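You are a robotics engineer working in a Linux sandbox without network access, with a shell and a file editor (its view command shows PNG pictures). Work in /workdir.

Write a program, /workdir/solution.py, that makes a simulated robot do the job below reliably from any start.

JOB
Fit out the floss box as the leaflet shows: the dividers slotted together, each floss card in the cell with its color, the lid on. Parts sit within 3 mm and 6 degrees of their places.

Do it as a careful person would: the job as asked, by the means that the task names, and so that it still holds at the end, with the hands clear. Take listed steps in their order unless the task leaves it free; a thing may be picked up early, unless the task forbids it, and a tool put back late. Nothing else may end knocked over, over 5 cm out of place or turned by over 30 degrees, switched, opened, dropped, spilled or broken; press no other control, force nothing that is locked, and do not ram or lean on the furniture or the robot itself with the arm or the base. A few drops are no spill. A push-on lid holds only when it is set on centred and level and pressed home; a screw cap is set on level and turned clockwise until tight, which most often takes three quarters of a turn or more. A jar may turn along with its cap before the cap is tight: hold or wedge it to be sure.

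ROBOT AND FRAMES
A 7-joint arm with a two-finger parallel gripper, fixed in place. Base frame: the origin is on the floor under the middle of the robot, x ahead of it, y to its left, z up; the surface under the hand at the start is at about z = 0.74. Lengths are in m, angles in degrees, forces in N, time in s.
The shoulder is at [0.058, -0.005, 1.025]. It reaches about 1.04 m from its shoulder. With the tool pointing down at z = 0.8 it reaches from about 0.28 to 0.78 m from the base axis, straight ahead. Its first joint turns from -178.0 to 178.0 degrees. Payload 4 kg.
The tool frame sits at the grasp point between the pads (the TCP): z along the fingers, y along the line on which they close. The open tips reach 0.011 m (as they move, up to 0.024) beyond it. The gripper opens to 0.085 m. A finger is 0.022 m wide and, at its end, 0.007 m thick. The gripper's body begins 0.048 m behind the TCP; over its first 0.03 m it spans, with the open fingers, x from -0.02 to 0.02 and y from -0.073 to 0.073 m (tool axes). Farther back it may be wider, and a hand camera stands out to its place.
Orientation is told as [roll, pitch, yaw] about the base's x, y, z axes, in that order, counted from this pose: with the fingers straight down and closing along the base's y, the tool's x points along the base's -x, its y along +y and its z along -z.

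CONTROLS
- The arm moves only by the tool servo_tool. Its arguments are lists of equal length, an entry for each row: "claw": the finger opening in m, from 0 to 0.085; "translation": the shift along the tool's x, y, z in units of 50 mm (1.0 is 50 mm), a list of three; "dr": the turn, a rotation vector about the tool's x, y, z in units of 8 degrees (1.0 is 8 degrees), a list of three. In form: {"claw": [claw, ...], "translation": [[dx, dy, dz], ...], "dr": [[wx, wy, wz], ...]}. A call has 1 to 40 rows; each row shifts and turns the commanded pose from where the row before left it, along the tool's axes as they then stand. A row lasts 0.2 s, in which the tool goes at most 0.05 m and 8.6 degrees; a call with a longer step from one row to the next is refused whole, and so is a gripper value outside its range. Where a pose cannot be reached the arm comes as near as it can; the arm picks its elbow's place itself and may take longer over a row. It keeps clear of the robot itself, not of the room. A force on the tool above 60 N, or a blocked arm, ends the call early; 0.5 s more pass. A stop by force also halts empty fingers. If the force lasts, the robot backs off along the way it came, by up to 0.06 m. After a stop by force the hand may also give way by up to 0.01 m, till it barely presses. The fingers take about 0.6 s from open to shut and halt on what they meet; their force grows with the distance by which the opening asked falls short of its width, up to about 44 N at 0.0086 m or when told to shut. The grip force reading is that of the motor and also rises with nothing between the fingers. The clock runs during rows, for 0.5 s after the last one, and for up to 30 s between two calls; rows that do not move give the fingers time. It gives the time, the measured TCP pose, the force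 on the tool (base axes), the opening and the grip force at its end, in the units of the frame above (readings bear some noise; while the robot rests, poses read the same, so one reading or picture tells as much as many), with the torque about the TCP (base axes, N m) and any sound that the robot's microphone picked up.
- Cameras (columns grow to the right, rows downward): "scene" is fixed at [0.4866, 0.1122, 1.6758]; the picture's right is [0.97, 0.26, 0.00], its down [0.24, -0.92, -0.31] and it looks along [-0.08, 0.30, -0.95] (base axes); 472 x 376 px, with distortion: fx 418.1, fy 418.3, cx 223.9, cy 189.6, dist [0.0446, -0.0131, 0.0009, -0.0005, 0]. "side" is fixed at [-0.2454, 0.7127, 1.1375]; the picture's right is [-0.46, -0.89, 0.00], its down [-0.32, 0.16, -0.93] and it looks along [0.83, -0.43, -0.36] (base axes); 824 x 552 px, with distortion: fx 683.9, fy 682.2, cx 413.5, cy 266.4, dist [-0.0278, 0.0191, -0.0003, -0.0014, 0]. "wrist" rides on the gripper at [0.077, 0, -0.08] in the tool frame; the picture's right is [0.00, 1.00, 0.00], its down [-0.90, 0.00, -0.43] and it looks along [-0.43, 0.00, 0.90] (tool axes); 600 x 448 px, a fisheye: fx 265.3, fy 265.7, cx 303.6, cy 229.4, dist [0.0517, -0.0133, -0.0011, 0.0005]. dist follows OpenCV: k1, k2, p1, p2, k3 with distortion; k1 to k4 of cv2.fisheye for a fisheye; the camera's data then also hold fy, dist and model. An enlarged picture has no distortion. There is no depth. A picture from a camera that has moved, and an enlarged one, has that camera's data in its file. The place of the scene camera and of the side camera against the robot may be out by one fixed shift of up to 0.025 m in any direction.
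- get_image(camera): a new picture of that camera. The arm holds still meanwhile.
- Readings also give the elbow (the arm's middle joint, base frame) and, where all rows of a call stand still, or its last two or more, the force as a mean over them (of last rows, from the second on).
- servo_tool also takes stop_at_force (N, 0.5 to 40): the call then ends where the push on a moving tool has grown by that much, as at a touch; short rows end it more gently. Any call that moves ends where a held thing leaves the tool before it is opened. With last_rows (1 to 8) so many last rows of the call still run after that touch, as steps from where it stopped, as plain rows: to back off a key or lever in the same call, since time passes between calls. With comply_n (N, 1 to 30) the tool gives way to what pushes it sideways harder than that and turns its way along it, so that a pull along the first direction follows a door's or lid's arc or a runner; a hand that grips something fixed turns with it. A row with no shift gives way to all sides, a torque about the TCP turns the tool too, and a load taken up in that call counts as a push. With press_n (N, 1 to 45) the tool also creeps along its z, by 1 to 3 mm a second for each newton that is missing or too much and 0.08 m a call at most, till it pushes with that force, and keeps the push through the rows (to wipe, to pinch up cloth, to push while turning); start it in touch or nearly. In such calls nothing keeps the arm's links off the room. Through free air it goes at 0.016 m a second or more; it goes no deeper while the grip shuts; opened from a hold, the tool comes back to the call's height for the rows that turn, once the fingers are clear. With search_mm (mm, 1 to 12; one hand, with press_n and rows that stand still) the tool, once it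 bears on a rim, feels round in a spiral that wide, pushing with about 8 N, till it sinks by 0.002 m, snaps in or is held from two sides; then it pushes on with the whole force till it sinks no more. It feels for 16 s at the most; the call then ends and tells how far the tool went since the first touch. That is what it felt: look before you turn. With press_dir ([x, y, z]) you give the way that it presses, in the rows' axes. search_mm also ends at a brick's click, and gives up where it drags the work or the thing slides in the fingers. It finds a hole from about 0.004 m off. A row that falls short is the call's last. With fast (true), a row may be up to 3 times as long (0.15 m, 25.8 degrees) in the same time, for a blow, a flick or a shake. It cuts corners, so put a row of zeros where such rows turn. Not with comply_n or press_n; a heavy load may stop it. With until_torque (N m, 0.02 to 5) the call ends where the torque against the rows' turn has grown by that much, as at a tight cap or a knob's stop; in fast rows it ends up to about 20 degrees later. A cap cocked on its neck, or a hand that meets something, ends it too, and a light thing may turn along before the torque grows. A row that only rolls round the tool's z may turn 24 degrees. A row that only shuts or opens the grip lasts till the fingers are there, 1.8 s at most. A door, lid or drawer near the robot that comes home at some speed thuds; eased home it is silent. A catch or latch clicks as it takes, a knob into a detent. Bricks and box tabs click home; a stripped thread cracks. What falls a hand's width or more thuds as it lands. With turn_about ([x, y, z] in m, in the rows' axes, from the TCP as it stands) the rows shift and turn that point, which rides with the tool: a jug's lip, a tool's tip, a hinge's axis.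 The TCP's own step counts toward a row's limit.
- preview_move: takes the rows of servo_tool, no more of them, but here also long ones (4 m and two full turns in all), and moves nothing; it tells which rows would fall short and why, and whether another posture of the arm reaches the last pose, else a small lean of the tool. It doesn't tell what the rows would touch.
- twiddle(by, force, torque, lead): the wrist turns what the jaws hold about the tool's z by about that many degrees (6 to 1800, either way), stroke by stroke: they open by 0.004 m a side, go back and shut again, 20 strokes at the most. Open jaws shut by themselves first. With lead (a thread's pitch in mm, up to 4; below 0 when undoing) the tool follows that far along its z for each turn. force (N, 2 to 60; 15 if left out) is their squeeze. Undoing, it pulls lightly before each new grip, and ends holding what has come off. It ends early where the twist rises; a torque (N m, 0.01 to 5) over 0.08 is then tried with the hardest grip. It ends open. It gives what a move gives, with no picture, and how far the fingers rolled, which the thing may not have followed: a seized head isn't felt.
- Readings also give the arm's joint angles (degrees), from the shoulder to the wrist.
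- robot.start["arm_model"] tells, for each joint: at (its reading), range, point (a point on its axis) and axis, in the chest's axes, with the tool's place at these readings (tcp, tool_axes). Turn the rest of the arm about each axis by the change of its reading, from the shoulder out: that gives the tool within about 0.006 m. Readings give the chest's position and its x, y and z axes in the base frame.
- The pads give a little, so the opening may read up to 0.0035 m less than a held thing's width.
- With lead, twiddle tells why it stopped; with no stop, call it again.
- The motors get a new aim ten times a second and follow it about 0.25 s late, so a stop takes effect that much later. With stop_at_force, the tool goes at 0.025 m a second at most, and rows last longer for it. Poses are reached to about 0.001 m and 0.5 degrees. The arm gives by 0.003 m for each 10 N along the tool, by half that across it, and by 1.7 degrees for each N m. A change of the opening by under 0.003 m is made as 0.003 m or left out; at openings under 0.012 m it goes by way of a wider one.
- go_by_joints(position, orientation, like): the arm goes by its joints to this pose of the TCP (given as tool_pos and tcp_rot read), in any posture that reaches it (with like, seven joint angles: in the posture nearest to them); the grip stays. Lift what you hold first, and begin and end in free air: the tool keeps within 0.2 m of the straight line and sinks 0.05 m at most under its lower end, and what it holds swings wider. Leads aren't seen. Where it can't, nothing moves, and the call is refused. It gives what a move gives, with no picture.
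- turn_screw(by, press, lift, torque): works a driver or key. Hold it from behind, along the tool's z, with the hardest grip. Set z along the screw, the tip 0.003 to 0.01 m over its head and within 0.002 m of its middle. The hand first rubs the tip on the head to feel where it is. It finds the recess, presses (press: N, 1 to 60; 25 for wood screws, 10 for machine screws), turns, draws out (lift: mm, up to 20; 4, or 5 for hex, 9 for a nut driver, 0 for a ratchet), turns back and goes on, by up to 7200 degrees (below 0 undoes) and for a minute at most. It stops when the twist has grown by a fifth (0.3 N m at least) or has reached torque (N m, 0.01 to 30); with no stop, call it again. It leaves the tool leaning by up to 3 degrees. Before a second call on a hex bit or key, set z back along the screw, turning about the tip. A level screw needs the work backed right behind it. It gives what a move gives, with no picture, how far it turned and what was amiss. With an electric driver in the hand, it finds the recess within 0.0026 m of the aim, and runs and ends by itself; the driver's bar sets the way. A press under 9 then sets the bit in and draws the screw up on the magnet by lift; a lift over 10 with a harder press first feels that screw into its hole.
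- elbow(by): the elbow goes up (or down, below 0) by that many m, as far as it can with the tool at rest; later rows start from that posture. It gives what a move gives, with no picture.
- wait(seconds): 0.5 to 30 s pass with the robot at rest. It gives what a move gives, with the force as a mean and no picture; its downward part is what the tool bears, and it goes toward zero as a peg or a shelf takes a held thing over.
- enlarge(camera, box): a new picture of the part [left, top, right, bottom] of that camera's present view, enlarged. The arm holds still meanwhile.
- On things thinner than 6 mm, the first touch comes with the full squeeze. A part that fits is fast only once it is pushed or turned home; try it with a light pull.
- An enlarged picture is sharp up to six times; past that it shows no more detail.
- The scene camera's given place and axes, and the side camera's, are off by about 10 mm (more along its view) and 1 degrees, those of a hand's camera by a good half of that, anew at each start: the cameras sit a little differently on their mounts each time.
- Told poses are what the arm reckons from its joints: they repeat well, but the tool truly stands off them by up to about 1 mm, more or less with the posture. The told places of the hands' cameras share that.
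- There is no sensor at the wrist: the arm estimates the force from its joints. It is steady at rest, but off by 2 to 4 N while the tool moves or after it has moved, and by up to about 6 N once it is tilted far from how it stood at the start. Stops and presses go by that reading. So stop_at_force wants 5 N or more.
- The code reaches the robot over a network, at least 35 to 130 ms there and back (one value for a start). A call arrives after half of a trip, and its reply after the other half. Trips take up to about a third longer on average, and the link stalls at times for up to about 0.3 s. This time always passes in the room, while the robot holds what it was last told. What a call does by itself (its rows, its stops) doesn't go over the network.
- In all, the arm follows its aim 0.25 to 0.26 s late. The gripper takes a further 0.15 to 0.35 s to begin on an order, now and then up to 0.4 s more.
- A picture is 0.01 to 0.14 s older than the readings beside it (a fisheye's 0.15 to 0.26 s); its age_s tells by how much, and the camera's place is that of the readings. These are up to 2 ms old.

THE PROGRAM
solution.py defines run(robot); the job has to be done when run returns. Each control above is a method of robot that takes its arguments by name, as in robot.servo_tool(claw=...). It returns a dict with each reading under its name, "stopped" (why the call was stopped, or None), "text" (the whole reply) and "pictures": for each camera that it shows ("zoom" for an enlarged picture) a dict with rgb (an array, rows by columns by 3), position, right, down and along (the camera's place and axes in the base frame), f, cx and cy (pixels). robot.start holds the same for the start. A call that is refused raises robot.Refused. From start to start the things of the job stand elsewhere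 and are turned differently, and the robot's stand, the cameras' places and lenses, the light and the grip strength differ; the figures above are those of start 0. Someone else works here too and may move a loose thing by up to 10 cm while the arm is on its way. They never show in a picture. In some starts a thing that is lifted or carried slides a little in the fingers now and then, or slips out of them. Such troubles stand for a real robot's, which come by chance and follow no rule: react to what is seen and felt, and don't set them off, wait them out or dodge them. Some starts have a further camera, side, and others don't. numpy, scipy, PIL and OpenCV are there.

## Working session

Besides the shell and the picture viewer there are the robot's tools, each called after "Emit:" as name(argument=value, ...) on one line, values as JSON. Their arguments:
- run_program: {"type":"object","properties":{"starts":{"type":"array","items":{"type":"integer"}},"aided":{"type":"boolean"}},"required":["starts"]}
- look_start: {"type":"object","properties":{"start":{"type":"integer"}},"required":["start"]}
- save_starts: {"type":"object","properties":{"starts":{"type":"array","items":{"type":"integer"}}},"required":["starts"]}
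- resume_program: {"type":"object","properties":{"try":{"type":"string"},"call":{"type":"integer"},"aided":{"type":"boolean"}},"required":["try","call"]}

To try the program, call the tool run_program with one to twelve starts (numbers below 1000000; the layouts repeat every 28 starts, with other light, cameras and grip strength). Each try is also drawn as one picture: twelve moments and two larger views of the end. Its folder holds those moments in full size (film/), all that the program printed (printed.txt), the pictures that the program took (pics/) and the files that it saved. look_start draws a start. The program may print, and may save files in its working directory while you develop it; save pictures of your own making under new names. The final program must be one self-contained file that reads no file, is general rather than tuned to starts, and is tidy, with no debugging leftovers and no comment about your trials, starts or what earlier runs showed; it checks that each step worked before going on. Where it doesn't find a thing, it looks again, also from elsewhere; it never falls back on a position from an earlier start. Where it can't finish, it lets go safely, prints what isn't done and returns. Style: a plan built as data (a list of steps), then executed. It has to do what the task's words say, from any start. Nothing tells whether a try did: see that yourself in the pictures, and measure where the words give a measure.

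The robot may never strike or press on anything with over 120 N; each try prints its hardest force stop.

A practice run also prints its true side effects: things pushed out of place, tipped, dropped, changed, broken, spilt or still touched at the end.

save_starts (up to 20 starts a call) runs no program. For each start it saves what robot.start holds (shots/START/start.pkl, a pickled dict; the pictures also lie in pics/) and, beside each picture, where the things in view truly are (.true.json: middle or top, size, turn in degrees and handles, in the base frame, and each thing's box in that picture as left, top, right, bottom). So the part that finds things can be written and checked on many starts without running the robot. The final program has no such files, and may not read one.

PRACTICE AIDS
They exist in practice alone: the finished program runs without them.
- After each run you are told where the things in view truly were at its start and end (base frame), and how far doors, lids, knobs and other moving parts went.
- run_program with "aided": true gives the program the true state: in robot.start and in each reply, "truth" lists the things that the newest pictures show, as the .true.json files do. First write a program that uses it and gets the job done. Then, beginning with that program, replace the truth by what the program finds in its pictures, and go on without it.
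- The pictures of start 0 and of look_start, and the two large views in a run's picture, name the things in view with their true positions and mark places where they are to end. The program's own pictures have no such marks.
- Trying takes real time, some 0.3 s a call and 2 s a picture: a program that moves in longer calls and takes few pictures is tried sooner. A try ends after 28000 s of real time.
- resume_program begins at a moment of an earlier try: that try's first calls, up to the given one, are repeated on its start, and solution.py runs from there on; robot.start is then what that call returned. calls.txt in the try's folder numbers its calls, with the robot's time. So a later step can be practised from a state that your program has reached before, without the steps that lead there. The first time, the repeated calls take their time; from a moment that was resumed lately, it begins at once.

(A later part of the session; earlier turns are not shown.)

```bash
cd /workdir; cat src/d_bench.py
```

```text
# ---------------------------------------------------------------- what stands on the table

class Thing:
    def __init__(self, name, shape, frame, colours=()):
        self.name, self.shape, self.pose, self.colours = name, shape, frame, colours
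        self.seat, self.astray = None, False

    @property
    def middle(self):
        return carry(self.pose, self.shape.middle[None])[0]


def points_of(things, near, radius):
    """Points on the things' surfaces, within a level distance of a place."""
    clouds = [carry(thing.pose, thing.shape.skin) for thing in things
              if norm((thing.middle - near)[:2]) < radius + norm(thing.shape.high - thing.shape.middle)]
    points = np.vstack(clouds + [np.zeros((0, 3))])
    return points[norm(points[:, :2] - near[:2], axis=1) < radius]


def slab(name, frame, halves):
    return Thing(name, Shape([block(*halves, (-2, 0))]), frame)


class Bench:
    """The robot at the table: where things are, and how it gets about and looks at them."""

    def __init__(self, robot):
        self.arm = Arm(robot)
        self.eye = Eye(self.arm)
        self.box = self.lid = self.mat = self.held = self.hold = None
        self.parts, self.rails, self.trays = [], [], []

    def things(self, *without):
        return [thing for thing in self.parts + self.rails + [self.box, self.lid]
                if thing and thing is not self.held and thing not in without]

    def cloud(self, near, radius, *without):
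        return points_of(self.things(*without) + self.trays + [self.mat] * bool(self.mat), near, radius)

    def screens(self, thing, *without):
        """What may stand between the camera and a thing."""
        near = [other for other in self.things(thing, self.lid, *without) if norm(other.middle - thing.middle) < 100]
        if self.held and self.held not in (thing, self.lid):
            self.held.pose = self.arm.tool @ self.hold
            near.append(self.held)
        return [(other.shape, other.pose) for other in near] + [(PADS, self.arm.tool)] * (thing is self.held)

    def in_box(self, thing):
        return (abs(carry(inv(self.box.pose), thing.middle[None])[0]) < (50, 61, 60)).all()

    def set_box(self, frame):
        for thing in self.things(self.box):
            if thing not in self.rails and self.in_box(thing):
                thing.pose = frame @ inv(self.box.pose) @ thing.pose
        self.box.pose = frame

    # ---- moving

    def move(self, *goals, **options):
        """A move that has to arrive, with what is held still in the hand."""
        stop = self.arm.move(*goals, **options)
        if stop == SHORT:
            stop = self.arm.move(goals[-1], step=5, stop_at_force=8)
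        self.check_hold()
        if stop:
            raise Trouble(f"the arm stopped: {stop}")

    def check_hold(self):
        if self.held:
            thing, self.held.pose = self.held, self.arm.tool @ self.hold
            if self.arm.width < 0.7:
                self.held, thing.astray = None, True
                raise Trouble(f"the {thing.name} slipped out")

    def shortfall(self, frame, cloud, gap):
        """How much higher the hand and its load must be to pass over everything with a gap."""
        load = [(hand_shape(self.arm.width), frame)] + ([(self.held.shape, frame @ self.hold)] if self.held else [])
        corners = np.vstack([carry(place, shape.corners) for shape, place in load])
        cloud = cloud[cloud[:, 2] > corners[:, 2].min() - gap]
        if not len(cloud):
            return 0.0
        near = cdist(corners[:, :2], cloud[:, :2]) < 24
        return max(0.0, (cloud[:, 2] + gap - corners[:, 2:])[near].max(initial=0))

    def travel(self, goal, gap=8.0, claw=None):
        """Straight up as far as needed, across, and straight down."""
        if self.arm.wound_up() and not self.held:
            self.arm.move(raised(self.arm.aim, max(0, TABLE + 280 - self.arm.aim[2, 3])))
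            self.arm.unwind(np.r_[500 * goal[:2, 3] / norm(goal[:2, 3]), TABLE + 280])
        ends = [self.arm.aim, goal]
        cloud = self.cloud((ends[0] + goal)[:3, 3] / 2, norm((ends[0] - goal)[:2, 3]) / 2 + 160)[::3]
        ends = [raised(end, self.shortfall(end, cloud, gap)) for end in ends]
        way = self.arm.between(*ends, 15)
        tops = [frame[2, 3] + lack for frame in way for lack in [self.shortfall(frame, cloud, gap)] if lack > 0.5]
        ends = [raised(end, max([0] + [top - end[2, 3] for top in tops])) for end in ends]
        lift = [ends[0]] * 2 if ends[0][2, 3] > self.arm.aim[2, 3] + 0.5 else []
        if lift and claw is not None:
            self.move(*lift, step=20, rest=0)
            lift = []
        self.move(*lift, *[ends[1]] * (2 if ends[1][2, 3] > goal[2, 3] + 0.5 else 0), goal, claw=claw)

    # ---- looking

    def look(self, at, radius, distance, stands):
        """Pictures of a place from each of the stands; wide ones if no radius is given."""
        views = []
        for stand in stands:
            self.travel(self.eye.stand(at, distance, **stand), gap=15, claw=None if self.held else 85)
            views.append(self.eye.zoom(at, radius) if radius else self.eye.wide())
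        return views

    def refit(self, thing, views, spread, least, **options):
        """Fit a thing near where it is thought to be; tells whether it is there."""
        frame, quality = fit(thing.shape, thing.pose, views, spread, self.screens(thing), **options)
        if quality >= least and thing is self.box:
            self.set_box(level(*frame[:3, 3], yaw_of(frame)))
        elif quality >= least:
            thing.pose = frame
        return quality >= least

    def box_spots(self):
        """Places to look for the box: where the first pictures show its mat, then all round."""
        views = [View(picture) for picture in self.arm.robot.start["pictures"].values()]
        spots = apart([blob([view], np.array([400, 0, TABLE]), 800, 5, MAT_COLOUR, 100) for view in views], 150)
        return ([frame[:3, 3] for _, frame in spots] +
                [level(0, 0, 0, bearing)[:3, :3] @ (580, 0, TABLE) for bearing in (0, 30, 60, -30, -60, 90, -90)])

    def find_empty_box(self):
        for spot in ([self.box.pose[:3, 3]] if self.box else []) + self.box_spots():
            view, = self.look(spot, None, 380, [dict(ahead=16)])
            score, frame = box_guesses(view, np.r_[spot[:2], TABLE + 8], 220)[0]
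            if score > 0.55:
                self.box = Thing("box", BOX, frame)
                return
        raise Trouble("the box is not to be seen")

    def feel_floor(self):
        """The empty box's pose with its height as the fingertips feel it; None if they meet it elsewhere."""
        tool = level(*self.box.pose[:3, 3], self.arm.easy_yaw(self.box.middle)) @ DOWN @ pose((0, 0, -tip_of(0)))
        self.travel(raised(tool, 35), claw=0)
        for height, step in ((7, 5), (-8, 1)):
            if self.arm.move(raised(tool, height), step=step, stop_at_force=7, rest=1):
                break
        rise = self.arm.tool[2, 3] - tool[2, 3]
        self.arm.move(raised(tool, 35), step=15, rest=0)
        return raised(self.box.pose, rise) if abs(rise) < 6 else None

    def measure_box(self, tried):
        """Look at the box from four sides and feel its floor, which also tells how the camera sits on the hand."""
        self.find_empty_box()
        views = self.look(self.box.middle, 85, 190, [dict(lean=0, turn=turn) for turn in (0, -75, 75)] + [{}])
        rough = [fit(BOX, box_guesses(view, self.box.pose[:3, 3], 90)[0][1], [view], (5, 5, 20, 0, 0, 5),
                     rounds=5, tries=1200)[0] for view in views]
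        fine = [fit(BOX_FLOOR, frame, [view], (2, 2, 3, 2, 2, 1)) for frame, view in zip(rough, views)]
        found = [edges_found(BOX_FLOOR, frame, view, 1.5) for (frame, _), view in zip(fine, views)]
        _, self.box.pose, misfit = solve_mount(self.eye.mount, rough[0], views, found)
        if misfit > 1.2 or min(quality for _, quality in fine) < 0.5:
            raise Trouble("the views of the box do not agree")
        touched = self.feel_floor()
        if touched is None:
            raise Trouble("the box's floor is not where it was seen")
        self.eye.mount, self.box.pose, _ = solve_mount(self.eye.mount, touched, views, found, felt=30)
        return True

    def find_trays(self, stand):
        felt = self.box.pose[:3, 3] + (0, 0, FELT_OVER_FLOOR)
        view, = self.look(felt, None, 400, [dict(ahead=16, **stand)])
        self.trays = [slab("tray", frame, halves) for _, frame, halves in tray_guesses(view, felt, 480)[:2]]
        image, places = view.plan(self.box.pose[:3, 3] - (0, 0, MAT_UNDER_FLOOR), 280, 2.0)
        green = cv2.morphologyEx(np.uint8(hues(image) @ hues(MAT_COLOUR) > 0.85), cv2.MORPH_OPEN, np.ones((7, 7)))
        for tray in self.trays:
            green &= (abs(carry(inv(tray.pose), places)[..., :2]) > tray.shape.high[:2]).any(-1)
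        if green.any():
            middle, size, yaw = cv2.minAreaRect(np.float32(places[green > 0][:, :2]))
            self.mat = slab("mat", level(*middle, places[0, 0, 2], yaw), np.divide(size, 2))

    def find_parts(self, swing):
        """Find the strips, the cards and the lid on the trays; tells whether all are there."""
        found = []
        for tray in self.trays:
            views = self.look(tray.middle + (0, 0, 15), 175, 330, [dict(swing=s, lean=15) for s in (-swing, swing)])
            frames = grid(tray.pose, (*(tray.shape.high[:2] - 16), 0), 2.5, [np.eye(4), level(0, 0, 0, 90)])
            dividers = apart(hunt(DIVIDER, frames, views, (3, 3, 1, 0, 0, 3), 8, 12), 30)[:4]
            found.append((sum(quality for quality, _ in dividers), dividers, tray, views, frames))
        (*_, card_tray, card_views, card_frames), (_, dividers, _, views, frames) = sorted(found, key=lambda f: f[0])
        free = cdist(frames[:, :2, 3], [frame[:2, 3] for _, frame in dividers]).min(1) > 30
        combs = apart(hunt(COMB, frames[free], views, (3, 3, 1, 0, 0, 3), 6, 12), 30)[:2]
        cards = apart(hunt(CARD, card_frames, card_views, (3, 3, 1, 0, 0, 3), 18, 12), 30)
        felt = colour_at(card_frames[::200, :3, 3], card_views)
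        costs = [[norm(shade(face_colour(CARD, frame, card_views) / felt * 125) - shade(colour)) - quality
                  for quality, frame in cards] for colour in FLOSS.values()]
        cards = [cards[k] for k in linear_sum_assignment(costs)[1]]
        kit = ([("comb strip", COMB, *guess) for guess in combs] + [("tab divider", DIVIDER, *guess) for guess in dividers] +
               [(f"{colour} card", CARD, *guess) for colour, guess in zip(FLOSS, cards)])
        white = face_colour(COMB, combs[0][1], views)
        self.parts = [Thing(name, shape, frame, [face_colour(shape, frame, card_views if shape is CARD else views), white])
                      for name, shape, quality, frame in kit if quality > 0.5]
        self.rails = [Thing("rails", RAILS[part.shape], part.pose) for part in self.parts]
        knob = blob(views, frames[:, :3, 3].mean(0) + (0, 0, 45), 190, 2, KNOB_COLOUR, 6)[1]
        self.lid = Thing("lid", LID, raised(knob, -45))
        return len(self.parts) == 16

    def find_kit(self, tried):
        stand, swing = (({}, 26), (dict(lean=10, swing=12), 18), (dict(lean=35, swing=-12), 32))[tried % 3]
        self.find_trays(stand)
        if not self.find_parts(swing):
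            raise Trouble("not all parts are to be seen")
        self.find_lid()
        return True

    def find_lid(self):
        """Find the lid by its knob: near where it was, else anywhere on the table."""
        for k, spot in enumerate([self.lid.middle] * 2 + [thing.middle for thing in [self.box] + self.trays]):
            spot, lean = np.r_[spot[:2], self.box.pose[2, 3] + 30], 20 + 4 * k
            views = self.look(spot, 170 if k else 100, 300 if k else 220, [dict(swing=s, lean=lean) for s in (-20, 20)])
            knobs = [blob(views, spot + (0, 0, z), 170 if k else 60, 2, KNOB_COLOUR, 6) for z in range(5, 75, 5)]
            score, knob = max(knobs, key=lambda guess: guess[0])
            if k and score > 0.4:
                views = self.look(knob[:3, 3] - (0, 0, 20), 100, 220, [dict(swing=s, lean=lean) for s in (-20, 20)])
            found = hunt(LID, grid(knob, (4, 4, 6), 2, LID_TURNS) @ level(0, 0, -44), views, (3, 3, 4, 3, 3, 3), 1, 10)
            if score > 0.4 and (found[0][0] < 0.45 or self.lid.astray):
                found += hunt(LID, grid(knob, (3, 3, 6), 3, LID_TILTS) @ level(0, 0, -44), views, (3, 3, 4, 5, 5, 4), 4, 4)
            quality, frame = apart(found, 0)[0]
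            if score > 0.4 and quality > 0.42:
                self.lid.pose = level(*frame[:3, 3], yaw_of(frame)) if tilt_of(frame) < 2 else frame
                self.lid.astray = False
                return
        raise Trouble("the lid is not to be seen")

    def check_box(self, view):
        """Correct the box's pose from a picture; where it has been moved, find it again. Tells if it was there."""
        if self.refit(self.box, [view], (4, 4, 0, 0, 0, 3), 0.55):
            return True
        for lean in (20, 0, 35):
            views = self.look(self.box.middle, 190, 330, [dict(swing=s, lean=lean, ahead=22) for s in (-12, 12)])
            frames = grid(self.box.pose, (120, 120, 0), 4, [level(0, 0, 0, yaw) for yaw in range(-45, 46, 5)])
            quality, frame = hunt(BOX, frames, views, (4, 4, 0, 0, 0, 4), 3, 10)[0]
            if quality > 0.45:
                self.set_box(frame)
                return False
        raise Trouble("the box is not to be seen")

    def by_seat(self, part):
        """Whether a part is in or over its seat, as far as is known."""
        return part.seat is not None and norm((part.middle - (self.box.pose @ part.seat)[:3, 3])[:2]) < 9

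    def read_seat(self, part, view):
        """Find how a part rests in its seat; tells whether it is there."""
        seat = self.box.pose @ part.seat
        if part.shape is CARD:
            scores = flange_contrast(seat @ RESTS, view, self.box.pose)
            frame, there = seat @ RESTS[scores.argmax()], scores.max() > (0.22 if self.in_box(self.lid) else 0.36)
        else:
            frame, quality = fit(part.shape, seat, [view], (1.5, 1.5, 2, 6, 2, 2), self.screens(part))
            there = quality > 0.6
        if there:
            part.pose, part.astray = frame, False
        return there

    def glance(self, shape, frame):
        """A picture from over an upright part, along its length."""
        middle = carry(frame, shape.middle[None])[0]
        turn = wrap(yaw_of(frame) - self.arm.easy_yaw(middle), period=180)
        radius = 80 if norm(middle - self.box.middle) < 70 else 30 + shape.high[0] / 2
        return self.look(middle, radius, 170, [dict(lean=0, turn=turn, ahead=2)])[0]

    def look_in_box(self, part):
        """Look for a part in its seat, and at the cards next to it; tells whether it is there."""
        view = self.glance(part.shape, self.box.pose @ part.seat)
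        if not self.check_box(view):
            view = self.glance(part.shape, self.box.pose @ part.seat)
        for other in self.parts:
            if other is not part and other.shape is CARD and self.by_seat(other) and norm(other.seat - part.seat) < 20:
                self.read_seat(other, view)
        return self.read_seat(part, view)

    def ground_under(self, points):
        heights = np.full(len(points), self.box.pose[2, 3] - TABLE_UNDER_FLOOR)
        for ground in [self.mat] * bool(self.mat) + self.trays:
            heights[(abs(carry(inv(ground.pose), points)[:, :2]) < ground.shape.high[:2]).all(1)] = ground.pose[2, 3]
        return heights

    def can_rest(self, thing, cloud):
        """Whether a thing could lie like that: not sunk into the ground or the box, and borne round its middle."""
        skin = carry(thing.pose, thing.shape.skin)
        gaps = skin[:, 2] - self.ground_under(skin)
        borne = np.float32(skin[np.minimum(gaps, KDTree(cloud).query(skin, distance_upper_bound=4)[0]) < 3, :2])
        return (np.percentile(gaps, 2) > -2.5 and BOX.room(self.box.pose, skin) > -2.4 and len(borne) > 2 and
                cv2.pointPolygonTest(cv2.convexHull(borne), thing.middle[:2], True) > -4)

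    def search(self, part, spot, turn):
        """Look for a part round a spot, however it lies there: (how sure it is, pose). Over 1 is sure."""
        floor = np.r_[spot[:2], self.box.pose[2, 3] - TABLE_UNDER_FLOOR]
        stands = [dict(lean=13 + 29 * np.cos(a), swing=29 * np.sin(a)) for a in np.radians(turn + np.array([120, 0, 240]))]
        views = self.look(floor + (0, 0, 25), 115, 250, stands)
        if norm(self.box.middle - floor) < 110:
            self.refit(self.box, views, (4, 4, 0, 0, 0, 3), 0.5)
        known = [thing for thing in self.things(part, self.lid) if norm(thing.middle - floor) < 210]
        cloud, bearers = self.cloud(floor, 210, part, self.lid), self.cloud(floor, 210, part)
        views = [without_edges(view, known, cloud) for view in views]

        def judged(seed):
            guess = Thing(part.name, part.shape, seed)
            others = self.screens(guess, part)
            guess.pose, _ = fit(part.shape, seed, views, (3, 3, 3, 10, 6, 6), others)
            edges, paint = support(part, guess.pose, views, others, cloud)
            sure = (edges + 0.3 * paint) / (0.47 if self.in_box(guess) else 0.6)
            return sure * (paint > 0.3 and self.can_rest(guess, bearers)), guess.pose

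        guesses = [judged(part.pose)]
        if guesses[0][0] < 1.1:
            guesses += [judged(seed) for _, seed in unlike(part.shape, scan(part, views, floor, cloud), 20)]
        return apart(guesses, 0)[0]

    def locate(self, part):
        """Bring a part's pose up to date."""
        if self.by_seat(part):
            if self.look_in_box(part):
                return
        elif not part.astray and abs(part.pose[2, 2]) > 0.93:
            if self.refit(part, [self.glance(part.shape, part.pose)], (3, 3, 0.3, 8, 0.3, 3), 0.55):
                return
        part.astray, guesses = True, []
        round_about = [part.middle + level(0, 0, 0, bearing)[:3, 0] * 110 for bearing in range(0, 360, 60)]
        for k, spot in enumerate([part.middle] * 2 + round_about):
            guesses.append(self.search(part, spot, 50 * (k % 2)))
            if guesses[-1][0] > 1:
                break
        sure, frame = apart(guesses, 0)[0]
        if sure < 0.75:
            raise Trouble(f"the {part.name} is not to be seen")
        part.pose, part.astray = frame, False
```

```bash
cd /workdir; cat -n src/e_job.py | sed -n 1,240p
```

```text
     1	
     2	
     3	# ---------------------------------------------------------------- ways to take hold
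     4	
     5	LEANS = (0, 6, -6, 12, -12, 20, -20)
     6	STEEPEST = 50
     7	
     8	
     9	class Grasp:
    10	    """The hand enters at one pose, open by one of claws, and shuts at another; the thing then has the pose hold in it.
    11	
    12	    The fingertips may rest on something by graze.
    13	    """
    14	
    15	    def __init__(self, cost, tool, hold, width, claws, entry=None, graze=0.0):
    16	        self.cost, self.tool, self.hold, self.width, self.claws, self.graze = cost, tool, hold, width, claws, graze
    17	        self.entry = tool if entry is None else entry
    18	        self.claw = claws[0]
    19	
    20	
    21	def lowest(shape, frame):
    22	    return carry(frame, shape.corners)[:, 2].min()
    23	
    24	
    25	def face_grasps(shape, frame, holds):
    26	    """Grips by the faces at an edge. The hand may stand more upright than the part, which the fingers then raise."""
    27	    foot = lowest(shape, frame)
    28	    for twin, (rank, (x, z, direction, depth)), lean, less in itertools.product(
    29	            shape.twins, enumerate(holds), LEANS, (0, 1.3, 2.6)):
    30	        edge = pose((x, 0, z), (0, direction + lean, 0)) @ DOWN
    31	        into = pose((0, 0, depth - less - 8 * abs(np.sin(np.radians(lean))) - tip_of(shape.thick)))
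    32	        aligned, cost, hold = frame @ twin @ edge, 8 * rank + abs(lean) + 4 * less, inv(edge @ into)
    33	        slope = np.degrees(np.arctan2(aligned[2, 1], -aligned[2, 2]))
    34	        side = np.sign(slope)
    35	        if abs(slope) <= STEEPEST:
    36	            yield Grasp(cost, aligned @ into, hold, shape.thick, (16, 12, shape.thick + 5))
    37	        elif abs(slope) < 105 and not less:
    38	            scoop = aligned @ pose(turn=(slope - side * STEEPEST, 0, 0)) @ pose((0, 3 * side, 2.5))
    39	            yield Grasp(cost + 30, scoop @ into, hold, shape.thick, (shape.thick + 15,))
    40	        if 3 < abs(slope) < 25:
    41	            upright = aligned @ pose(turn=(slope, 0, 0)) @ into
    42	            over_foot = upright @ pose((0, (aligned[2, 3] - foot) * np.tan(np.radians(slope)), 0))
    43	            for aside in (0, 1.5, 3, 4.5):
    44	                yield Grasp(cost + aside, over_foot, hold, shape.thick, (16, 13, 10), upright @ pose((0, side * aside, 0)))
    45	
    46	
    47	def top_grasps(shape, frame):
    48	    return face_grasps(shape, frame, shape.holds)
    49	
    50	
    51	def spare_grasps(shape, frame):
    52	    return face_grasps(shape, frame, shape.spare_holds)
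    53	
    54	
    55	def pinch_grasps(shape, frame):
    56	    """Grips across a part from over one of its faces."""
    57	    for twin, (rank, (x, z, direction, width)), turn, lean, less in itertools.product(
    58	            shape.twins[:2], enumerate(shape.pinches), (0, 180), (0, 12, -12, 25, -25), (-1.5, 0, 1.2)):
    59	        lift = less + 11 * abs(np.sin(np.radians(lean)))
    60	        grip = (pose((x, lift - shape.high[1], z), (-90, 0, 0)) @ level(0, 0, 0, direction + turn) @
    61	                pose(turn=(0, lean, 0)) @ DOWN @ pose((0, 0, -tip_of(width))))
    62	        claws = (width + 16, width + 11, width + 7, width + 4)
    63	        yield Grasp(8 * rank + abs(lean) + 10 * less, frame @ twin @ grip, inv(grip), width, claws, graze=1.8)
    64	
    65	
    66	def pushes(shape, frame):
    67	    """Ways to push a part by an edge with shut fingers: (cost, the tool's first pose, level direction)."""
    68	    skin = carry(frame, shape.skin)
    69	    for axis, sign, (turn, half), aside, deeper in itertools.product(
    70	            (0, 1, 2), (1, -1), ((0, (11, 7)), (90, (7, 11)), (180, (11, 7)), (270, (7, 11))), (0, 5, -5, 12, -12), (2, 0, -1.5)):
    71	        if abs(frame[2, axis]) < 0.75:
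    72	            track = level(*carry(frame, shape.middle[None])[0], np.degrees(np.arctan2(*sign * frame[1::-1, axis])))
    73	            points = carry(inv(track), skin)
    74	            points = points[abs(points[:, 1] - aside) < half[1]]
    75	            rear = points[points[:, 0] < points[:, 0].min(initial=0) + 1.5]
    76	            for tips in {rear[:, 2].min(), max(rear[:, 2].min(), rear[:, 2].max() - 4)} if len(rear) else ():
    77	                tool = track @ level(rear[0, 0] - half[0] - 4, aside, tips - deeper + tip_of(0), turn) @ DOWN
    78	                yield 3 * abs(aside) - 5 * deeper, tool, track[:3, 0]
    79	
    80	
    81	def misfit(thing, seat):
    82	    """How far a thing's middle is from its place, and by how much it is turned."""
    83	    middle = pose(thing.shape.middle)
    84	    misses = [inv(seat @ middle) @ thing.pose @ twin @ middle for twin in thing.shape.twins]
    85	    return norm(misses[0][:3, 3]), min(norm(turn_of(miss)) for miss in misses)
    86	
    87	
    88	# ---------------------------------------------------------------- the work
    89	
    90	class Job(Bench):
    91	    def within_reach(self, tool):
    92	        return (180 - tilt_of(tool) < STEEPEST + 6 and self.arm.twist(tool) < 150 and
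    93	                self.arm.reaches(tool) and self.arm.reaches(raised(tool, 55)))
    94	
    95	    def room(self, tool, claw, cloud):
    96	        """How far the hand stays from the points and from the table."""
    97	        hand = hand_shape(claw)
    98	        return min(hand.room(tool, cloud), lowest(hand, tool) - self.box.pose[2, 3] + TABLE_UNDER_FLOOR)
    99	
   100	    def choose(self, thing, grasps, tried=0, without=None):
   101	        """The cheapest grasp that the arm reaches, the roomier the better; later tries vary the choice."""
   102	        others, own = self.cloud(thing.middle, 130, thing, without), carry(thing.pose, thing.shape.skin)
   103	        grasps = [grasp for grasp in grasps if self.within_reach(grasp.tool)]
   104	        for grasp, luck in zip(grasps, np.random.default_rng(tried).random(len(grasps))):
   105	            grasp.cost += self.arm.twist(grasp.tool) / 30 + 8 * min(tried, 3) * luck
   106	        best = None
   107	        for grasp in sorted(grasps, key=lambda grasp: grasp.cost):
   108	            if best and best.cost <= grasp.cost:
   109	                break
   110	            entry, tool = (frame @ pose((0, 0, -grasp.graze)) for frame in (grasp.entry, grasp.tool))
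   111	            if self.room(tool, grasp.width, others) > 0.3:
   112	                room, grasp.claw = max((min(self.room(entry, claw, others), self.room(tool, claw, others),
   113	                                            self.room(grasp.entry, claw, own), 2.2), claw) for claw in grasp.claws)
   114	                grasp.cost += 20 * (2.2 - room)
   115	                if room > 0.3 and not (best and best.cost <= grasp.cost):
   116	                    best = grasp
   117	        return best
   118	
   119	    def touch(self, goal):
   120	        """Go gently to a pose; meeting something just short of it will do."""
   121	        self.arm.move(goal, step=5, stop_at_force=8, rest=1)
   122	        if norm((self.arm.tool - goal)[:3, 3]) > 2.8:
   123	            raise Trouble("something is in the fingers' way")
   124	
   125	    def take(self, thing, grasp):
   126	        self.travel(grasp.entry @ pose((0, 0, -22)), gap=5, claw=grasp.claw)
   127	        self.touch(grasp.entry)
   128	        if grasp.entry is not grasp.tool:
   129	            self.move(grasp.tool, step=3, rest=1)
   130	        width = self.arm.grip(0)
   131	        if not max(0.7, grasp.width - 5) < width < grasp.width + 6:
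   132	            raise Trouble(f"the fingers missed the {thing.name}")
   133	        self.held, self.hold = thing, grasp.hold
   134	        self.check_hold()
   135	
   136	    def let_go(self, by=4.0):
   137	        """Open a little and draw the fingers straight back."""
   138	        if self.held:
   139	            self.held.pose = self.arm.tool @ self.hold
   140	        self.held = None
   141	        self.arm.grip(min(85, self.arm.width + by))
   142	        self.arm.move(self.arm.aim @ pose((0, 0, -16)), step=4, rest=0)
   143	
   144	    def cage(self):
   145	        """A card tips easily as the grip opens: close the fingers loosely round it, so that it settles upright."""
   146	        self.held = None
   147	        for claw in (3.4, 3.4, 4):
   148	            self.arm.grip(8)
   149	            if 2.2 < self.arm.grip(claw) < 4.3:
   150	                break
   151	        self.arm.move(self.arm.aim @ pose((0, 0, -8)), step=2, rest=0)
   152	
   153	    def measure_hold(self):
   154	        """See how the held part sits in the fingers; it may have slid."""
   155	        part = self.held
   156	        view = self.eye.zoom(part.middle, 12 + part.shape.high[0])
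   157	        for spread in ((1.2, 0.6, 5, 0.5, 2, 0.5), (8, 0.6, 10, 0.5, 25, 0.5)):
   158	            if self.refit(part, [view], spread, 0.6, rounds=5):
   159	                self.hold = inv(self.arm.tool) @ part.pose
   160	                return
   161	        raise Trouble(f"the {part.name} sits askew in the fingers")
   162	
   163	    def lower(self, place):
   164	        """Lower the held thing to a place, but only so far that the fingers can open; tells whether it got there."""
   165	        tool = place @ inv(self.hold)
   166	        cloud = self.cloud(tool[:3, 3], 90)
   167	        claw = max(11, self.arm.width + 4)
   168	        tool = raised(tool, next((h for h in np.arange(0.8, 8, 0.2) if self.room(raised(tool, h), claw, cloud) > 1), 8))
   169	        for height, step in ((3, 4), (0, 1)):
   170	            stop = self.arm.move(raised(tool, height), step=step, stop_at_force=7, rest=1)
   171	            self.check_hold()
   172	            if stop:
   173	                break
   174	        return self.arm.tool[2, 3] < tool[2, 3] + 1.5
   175	
   176	    def handy(self, shape, place, hold, lift):
   177	        """Of the poses that look the same, the one that suits the wrist best."""
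   178	        return min((place @ twin for twin in shape.twins[:2]), key=lambda frame:
   179	                   self.arm.twist(frame @ inv(hold)) + 360 * (not self.arm.reaches(raised(frame @ inv(hold), lift))))
   180	
   181	    def bring(self, thing, measure):
   182	        """Hold the thing just over its seat, lined up by what the camera sees there; gives the seat's pose."""
   183	        for _ in range(4):
   184	            lift = self.cloud(self.box.middle, 70)[:, 2].max() + 6 - (self.box.pose @ thing.seat)[2, 3]
   185	            seat = self.handy(thing.shape, self.box.pose @ thing.seat, self.hold, lift)
   186	            self.travel(raised(seat, lift) @ inv(self.hold), gap=5)
   187	            before = self.box.pose
   188	            if self.check_box(self.eye.zoom(self.box.middle, 85)):
   189	                measure()
   190	                seat = self.box.pose @ inv(before) @ seat
   191	                self.move(raised(seat, lift) @ inv(self.hold), step=10, rest=1)
   192	                return seat
   193	        raise Trouble("the box does not stay in its place")
   194	
   195	    # ---- what can be done with a part in the hand
   196	
   197	    def insert(self, part):
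   198	        """Put it in its seat; one that is nearly there already is only set straight."""
   199	        shift, turn = misfit(part, self.box.pose @ part.seat)
   200	        for k in range(4):
   201	            if k == 0 and shift < 4 and turn < 15:
   202	                seat = min((self.box.pose @ part.seat @ twin for twin in part.shape.twins),
   203	                           key=lambda frame: norm(turn_of(inv(frame) @ part.pose)))
   204	            else:
   205	                seat = self.bring(part, self.measure_hold)
   206	            if self.lower(seat):
   207	                self.cage() if part.shape is CARD else self.let_go()
   208	                part.pose = seat
   209	                return
   210	        raise Trouble(f"the {part.name} does not go in")
   211	
   212	    def shelve(self, part):
   213	        """Lay it on the lid with its upper edge standing out, so that a finger gets under it."""
   214	        shape, cloud, options = part.shape, self.cloud(self.lid.middle, 200), []
   215	        for (k, half), twin, along in itertools.product(enumerate(LID.high[[1, 0, 1, 0]]), shape.twins, (0, 18, -18)):
   216	            place = (self.lid.pose @ level(0, 0, 33, 90 * k) @
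   217	                     pose((along, half + 9 - shape.height, shape.high[1]), (-90, 0, 0)) @ twin)
   218	            tool = place @ inv(self.hold)
   219	            if self.within_reach(tool) and self.room(raised(tool, 3), self.arm.width + 8, cloud) > 2:
   220	                grasp = self.choose(Thing(part.name, shape, place), top_grasps(shape, place))
   221	                if grasp:
   222	                    options.append((grasp.cost + abs(along) + self.arm.twist(tool) / 30, place))
   223	        if not options:
   224	            raise Trouble(f"there is no room for the {part.name} on the lid")
   225	        place = min(options, key=lambda option: option[0])[1]
   226	        self.travel(raised(place, 15) @ inv(self.hold))
   227	        self.lower(place)
   228	        self.let_go(8)
   229	
   230	    def lay_down(self, thing):
   231	        """Put it down on a free stretch of felt, as flat as the hand allows."""
   232	        spots = np.vstack([grid(tray.pose, (*(tray.shape.high[:2] - 50), 0), 10, [np.eye(4)])[:, :3, 3] for tray in self.trays])
   233	        free = cdist(spots[:, :2], points_of(self.things(), self.box.middle, 600)[::7, :2]).min(1)
   234	        order = np.argsort(norm(spots - self.arm.tool[:3, 3], axis=1) / 20 + norm(spots[:, :2], axis=1) / 20 - np.minimum(free, 70))
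   235	        rolls = (STEEPEST, -STEEPEST) if self.arm.width < 10 else (0,)
   236	        for spot, turn, roll in itertools.product(spots[order], (0, 45, -45, 90, -90), rolls):
   237	            tool = level(0, 0, 0, self.arm.easy_yaw(spot) + turn) @ pose(turn=(roll, 0, 0)) @ DOWN
   238	            tool[:3, 3] = spot - carry(tool @ self.hold, thing.shape.middle[None])[0]
   239	            tool = raised(tool, spot[2] - lowest(thing.shape, tool @ self.hold))
   240	            cloud = self.cloud(spot, 160)
```

```bash
cd /workdir; cat -n src/e_job.py | sed -n 241,440p
```

```text
   241	            if (self.within_reach(tool) and self.room(raised(tool, 5), self.arm.width + 12, cloud) > 3 and
   242	                    thing.shape.room(raised(tool @ self.hold, 5), cloud) > 3):
   243	                self.travel(raised(tool, 15))
   244	                self.lower(tool @ self.hold)
   245	                self.let_go(12)
   246	                thing.astray = True
   247	                return
   248	        raise Trouble(f"there is no room to put the {thing.name} down")
   249	
   250	    def push(self, part, tried):
   251	        """Push a part that the fingers cannot get at to where they can, or at least elsewhere."""
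   252	        shape, cloud, own = part.shape, self.cloud(part.middle, 260, part), carry(part.pose, part.shape.skin)
   253	        ground = cv2.convexHull(np.float32(points_of(self.trays, self.box.middle, 600)[:, :2]))
   254	        snug = min(0.5, shape.room(raised(part.pose, 1.5), cloud)) - 1
   255	        luck, options, ends = np.random.default_rng(tried).random, [], {}
   256	        for cost, tool, way in pushes(shape, part.pose):
   257	            if not self.within_reach(tool) or self.room(tool, 0, own) < 1 or self.room(raised(tool, 0.7), 0, cloud) < 0.2:
   258	                continue
   259	            for length in (10, 20, 30, *range(45, 190, 15)):
   260	                end, last = pose(length * way) @ part.pose, pose((length + 4) * way) @ tool
   261	                if (shape.room(raised(end, 1.5), cloud) < snug or self.room(raised(last, 0.7), 0, cloud) < 0.2 or
   262	                        not self.arm.reaches(last) or cv2.pointPolygonTest(ground, (part.middle + length * way)[:2], True) < 10):
   263	                    break
   264	                key = (length, *np.round(way, 3))
   265	                if key not in ends:
   266	                    ends[key] = self.choose(Thing(part.name, shape, end), pinch_grasps(shape, end), without=part)
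   267	                worth = ends[key].cost + length / 2 if ends[key] else 300 + abs(length - 30)
   268	                options.append((cost + worth + 30 * min(tried, 3) * luck(), tool, last, end))
   269	        if not options:
   270	            raise Trouble(f"there is no room to take the {part.name}")
   271	        _, tool, last, end = min(options, key=lambda option: option[0])
   272	        self.travel(raised(tool, 15), claw=0)
   273	        self.touch(tool)
   274	        part.astray = True
   275	        self.arm.move(last, step=5, stop_at_force=10, rest=1)
   276	        part.pose = pose(self.arm.tool[:3, 3] - last[:3, 3]) @ end
   277	        self.arm.move(pose((tool - last)[:3, 3] * 2 / norm((tool - last)[:3, 3])) @ self.arm.aim, rest=0)
   278	
   279	    def pry(self, card):
   280	        """Stand up a card that leans too near its neighbour for a finger, with an edge of the shut fingers as a wedge."""
   281	        seat = self.box.pose @ card.seat
   282	        foot, top = carry(inv(seat) @ card.pose, np.array([(0, 0, 0), (0, 0, CARD.height)]))[:, 1]
   283	        side = np.sign(top)
   284	        wedges = [seat @ pose((0, top + 2.6 * side, CARD.height - 2.2), (35 * side, 0, 0)) @ twin @ DOWN @
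   285	                  pose((0, 7 * side * twin[0, 0], -tip_of(0))) for twin in CARD.twins[:2]]
   286	        wedge = min(wedges, key=lambda tool: self.arm.twist(tool) + 360 * (not self.within_reach(tool)))
   287	        upright = pose((foot - top - 0.5 * side) * seat[:3, 1]) @ wedge
   288	        self.travel(raised(wedge, 8), gap=5, claw=0)
   289	        self.move(wedge, step=2)
   290	        self.move(upright, step=0.7)
   291	        self.move(raised(upright, 6), step=2, rest=0)
   292	
   293	    # ---- the steps
   294	
   295	    def sits(self, thing):
   296	        """Whether a thing is in its seat, with a margin for what the camera can tell. Only a card can lean far there."""
   297	        shift, turn = misfit(thing, self.box.pose @ thing.seat)
   298	        return shift < 2.3 and turn < (4.8 if thing.shape is CARD else 7)
   299	
   300	    def leans(self, part):
   301	        """Whether a part is a card that is down in its cell, but not straight."""
   302	        shift, turn = misfit(part, self.box.pose @ part.seat)
   303	        return part.shape is CARD and shift < 4.5 and turn < 26 and not self.sits(part)
   304	
   305	    def persist(self, action, tries):
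   306	        """Repeat an action till it tells that all is well."""
   307	        trouble = "it does not stay in its place"
   308	        for tried in range(tries):
   309	            try:
   310	                if action(tried):
   311	                    return
   312	            except Trouble as setback:
   313	                trouble = setback
   314	                self.free_hand()
   315	        raise Trouble(trouble)
   316	
   317	    def free_hand(self):
   318	        """Put down what is held; else open the fingers and draw them back."""
   319	        try:
   320	            if self.held:
   321	                return self.lay_down(self.held)
   322	        except Trouble as trouble:
   323	            print(f"Letting go: {trouble}.")
   324	        self.let_go(8)
   325	
   326	    def settle(self, part):
   327	        """Work a part into its seat from however it stands or lies; tells whether it was there already."""
   328	        used = []
   329	
   330	        def attempt(tried):
   331	            self.locate(part)
   332	            if self.sits(part) or self.leans(part) and used.count(self.insert) + used.count(self.pry) > 4:
   333	                return True
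   334	            ways = ((top_grasps, self.insert), (pinch_grasps, self.shelve), (spare_grasps, self.lay_down))
   335	            for grasps, use in ways[:1] if self.leans(part) else ways:
   336	                grasp = used[-3:] != [use] * 3 and self.choose(part, grasps(part.shape, part.pose), used.count(use))
   337	                if grasp:
   338	                    used.append(use)
   339	                    if use == self.shelve:
   340	                        self.find_lid()
   341	                    self.take(part, grasp)
   342	                    use(part)
   343	                    return False
   344	            used.append(self.pry if self.leans(part) else self.push)
   345	            self.pry(part) if self.leans(part) else self.push(part, used.count(self.push) - 1)
   346	            return False
   347	
   348	        self.persist(attempt, 14)
   349	        return not used
   350	
   351	    def survey(self):
   352	        self.persist(self.measure_box, 4)
   353	        self.persist(self.find_kit, 4)
   354	
   355	    def fit_in(self, name, seat):
   356	        """Put the nearest free part of that name in its seat."""
   357	        part = min((part for part in self.parts if part.name == name and part.seat is None),
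   358	                   key=lambda part: norm(part.middle - self.box.middle))
   359	        part.seat = seat
   360	        self.settle(part)
   361	
   362	    def look_over(self):
   363	        """Go through the parts in the box till none of them needs setting straight."""
   364	        for _ in range(5):
   365	            if all([self.settle(part) for part in self.parts if part.seat is not None]):
   366	                return
   367	
   368	    def knob_grasps(self):
   369	        """Grips on the knob, the better the less they turn the wrist both here and over the box."""
   370	        for yaw, lean in itertools.product(range(0, 360, 15), (0, 6, 12, 18, -6, -12, -18)):
   371	            grip = level(0, 0, 40, yaw) @ pose(turn=(0, lean, 0)) @ DOWN @ pose((0, 0, -tip_of(19)))
   372	            seat = self.handy(LID, self.box.pose @ LID_SEAT, inv(grip), 40)
   373	            yield Grasp(abs(lean) + self.arm.twist(seat @ grip) / 40, self.lid.pose @ grip, inv(grip), 19, (36,))
   374	
   375	    def take_lid(self, tried):
   376	        grasp = self.choose(self.lid, self.knob_grasps(), tried)
   377	        if not grasp:
   378	            raise Trouble("the lid's knob is out of reach")
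   379	        self.take(self.lid, grasp)
   380	
   381	    def measure_lid(self):
   382	        view = self.eye.zoom(self.lid.middle, 90)
   383	        fits = [fit(LID, self.lid.pose, [view], spread, rounds=5)
   384	                for spread in ((1.5, 1.5, 1, 0.4, 0.4, 2), (4, 4, 6, 10, 10, 20))]
   385	        frame, quality = fits[fits[1][1] > fits[0][1] + 0.1]
   386	        if quality < 0.45:
   387	            raise Trouble("the lid sits askew in the fingers")
   388	        self.lid.pose, self.hold = frame, inv(self.arm.tool) @ frame
   389	
   390	    def press_lid(self):
   391	        """Lower the lid over the rim and press it home."""
   392	        for _ in range(5):
   393	            home = self.bring(self.lid, self.measure_lid) @ inv(self.hold)
   394	            self.move(raised(home, 13), step=6)
   395	            self.move(raised(home, 12), step=1)
   396	            if not self.arm.move(raised(home, 3), step=1, stop_at_force=7, rest=1):
   397	                self.arm.move(raised(home, -12), step=1, stop_at_force=14, rest=1)
   398	            self.check_hold()
   399	            if self.arm.tool[2, 3] < home[2, 3] + 2.5:
   400	                return self.let_go(14)
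   401	        raise Trouble("the lid does not go on")
   402	
   403	    def tipped_cards(self):
   404	        return [part for part in self.parts if part.shape is CARD and self.look_in_box(part) and not self.sits(part)]
   405	
   406	    def close_box(self):
   407	        """Put the lid on. It comes off again if it sits askew, or if a card is seen to have tipped under it."""
   408	        self.lid.seat, tries = LID_SEAT, 12
   409	
   410	        def attempt(tried):
   411	            self.find_lid()
   412	            if not self.in_box(self.lid):
   413	                if tried:
   414	                    self.look_over()
   415	                self.take_lid(tried // 3)
   416	                self.press_lid()
   417	                return False
   418	            self.check_box(self.glance(LID, self.lid.pose))
   419	            if self.sits(self.lid) and (not self.tipped_cards() or tried > tries - 4):
   420	                return True
   421	            self.take_lid(tried // 3)
   422	            self.lay_down(self.lid)
   423	            return False
   424	
   425	        self.persist(attempt, tries)
   426	        crooked = [part.name for part in self.parts if not self.sits(part)]
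   427	        if crooked:
   428	            raise Trouble(f"not straight in the closed box: {', '.join(crooked)}")
   429	
   430	    def stand_clear(self):
   431	        self.travel(raised(self.arm.aim, 60))
```

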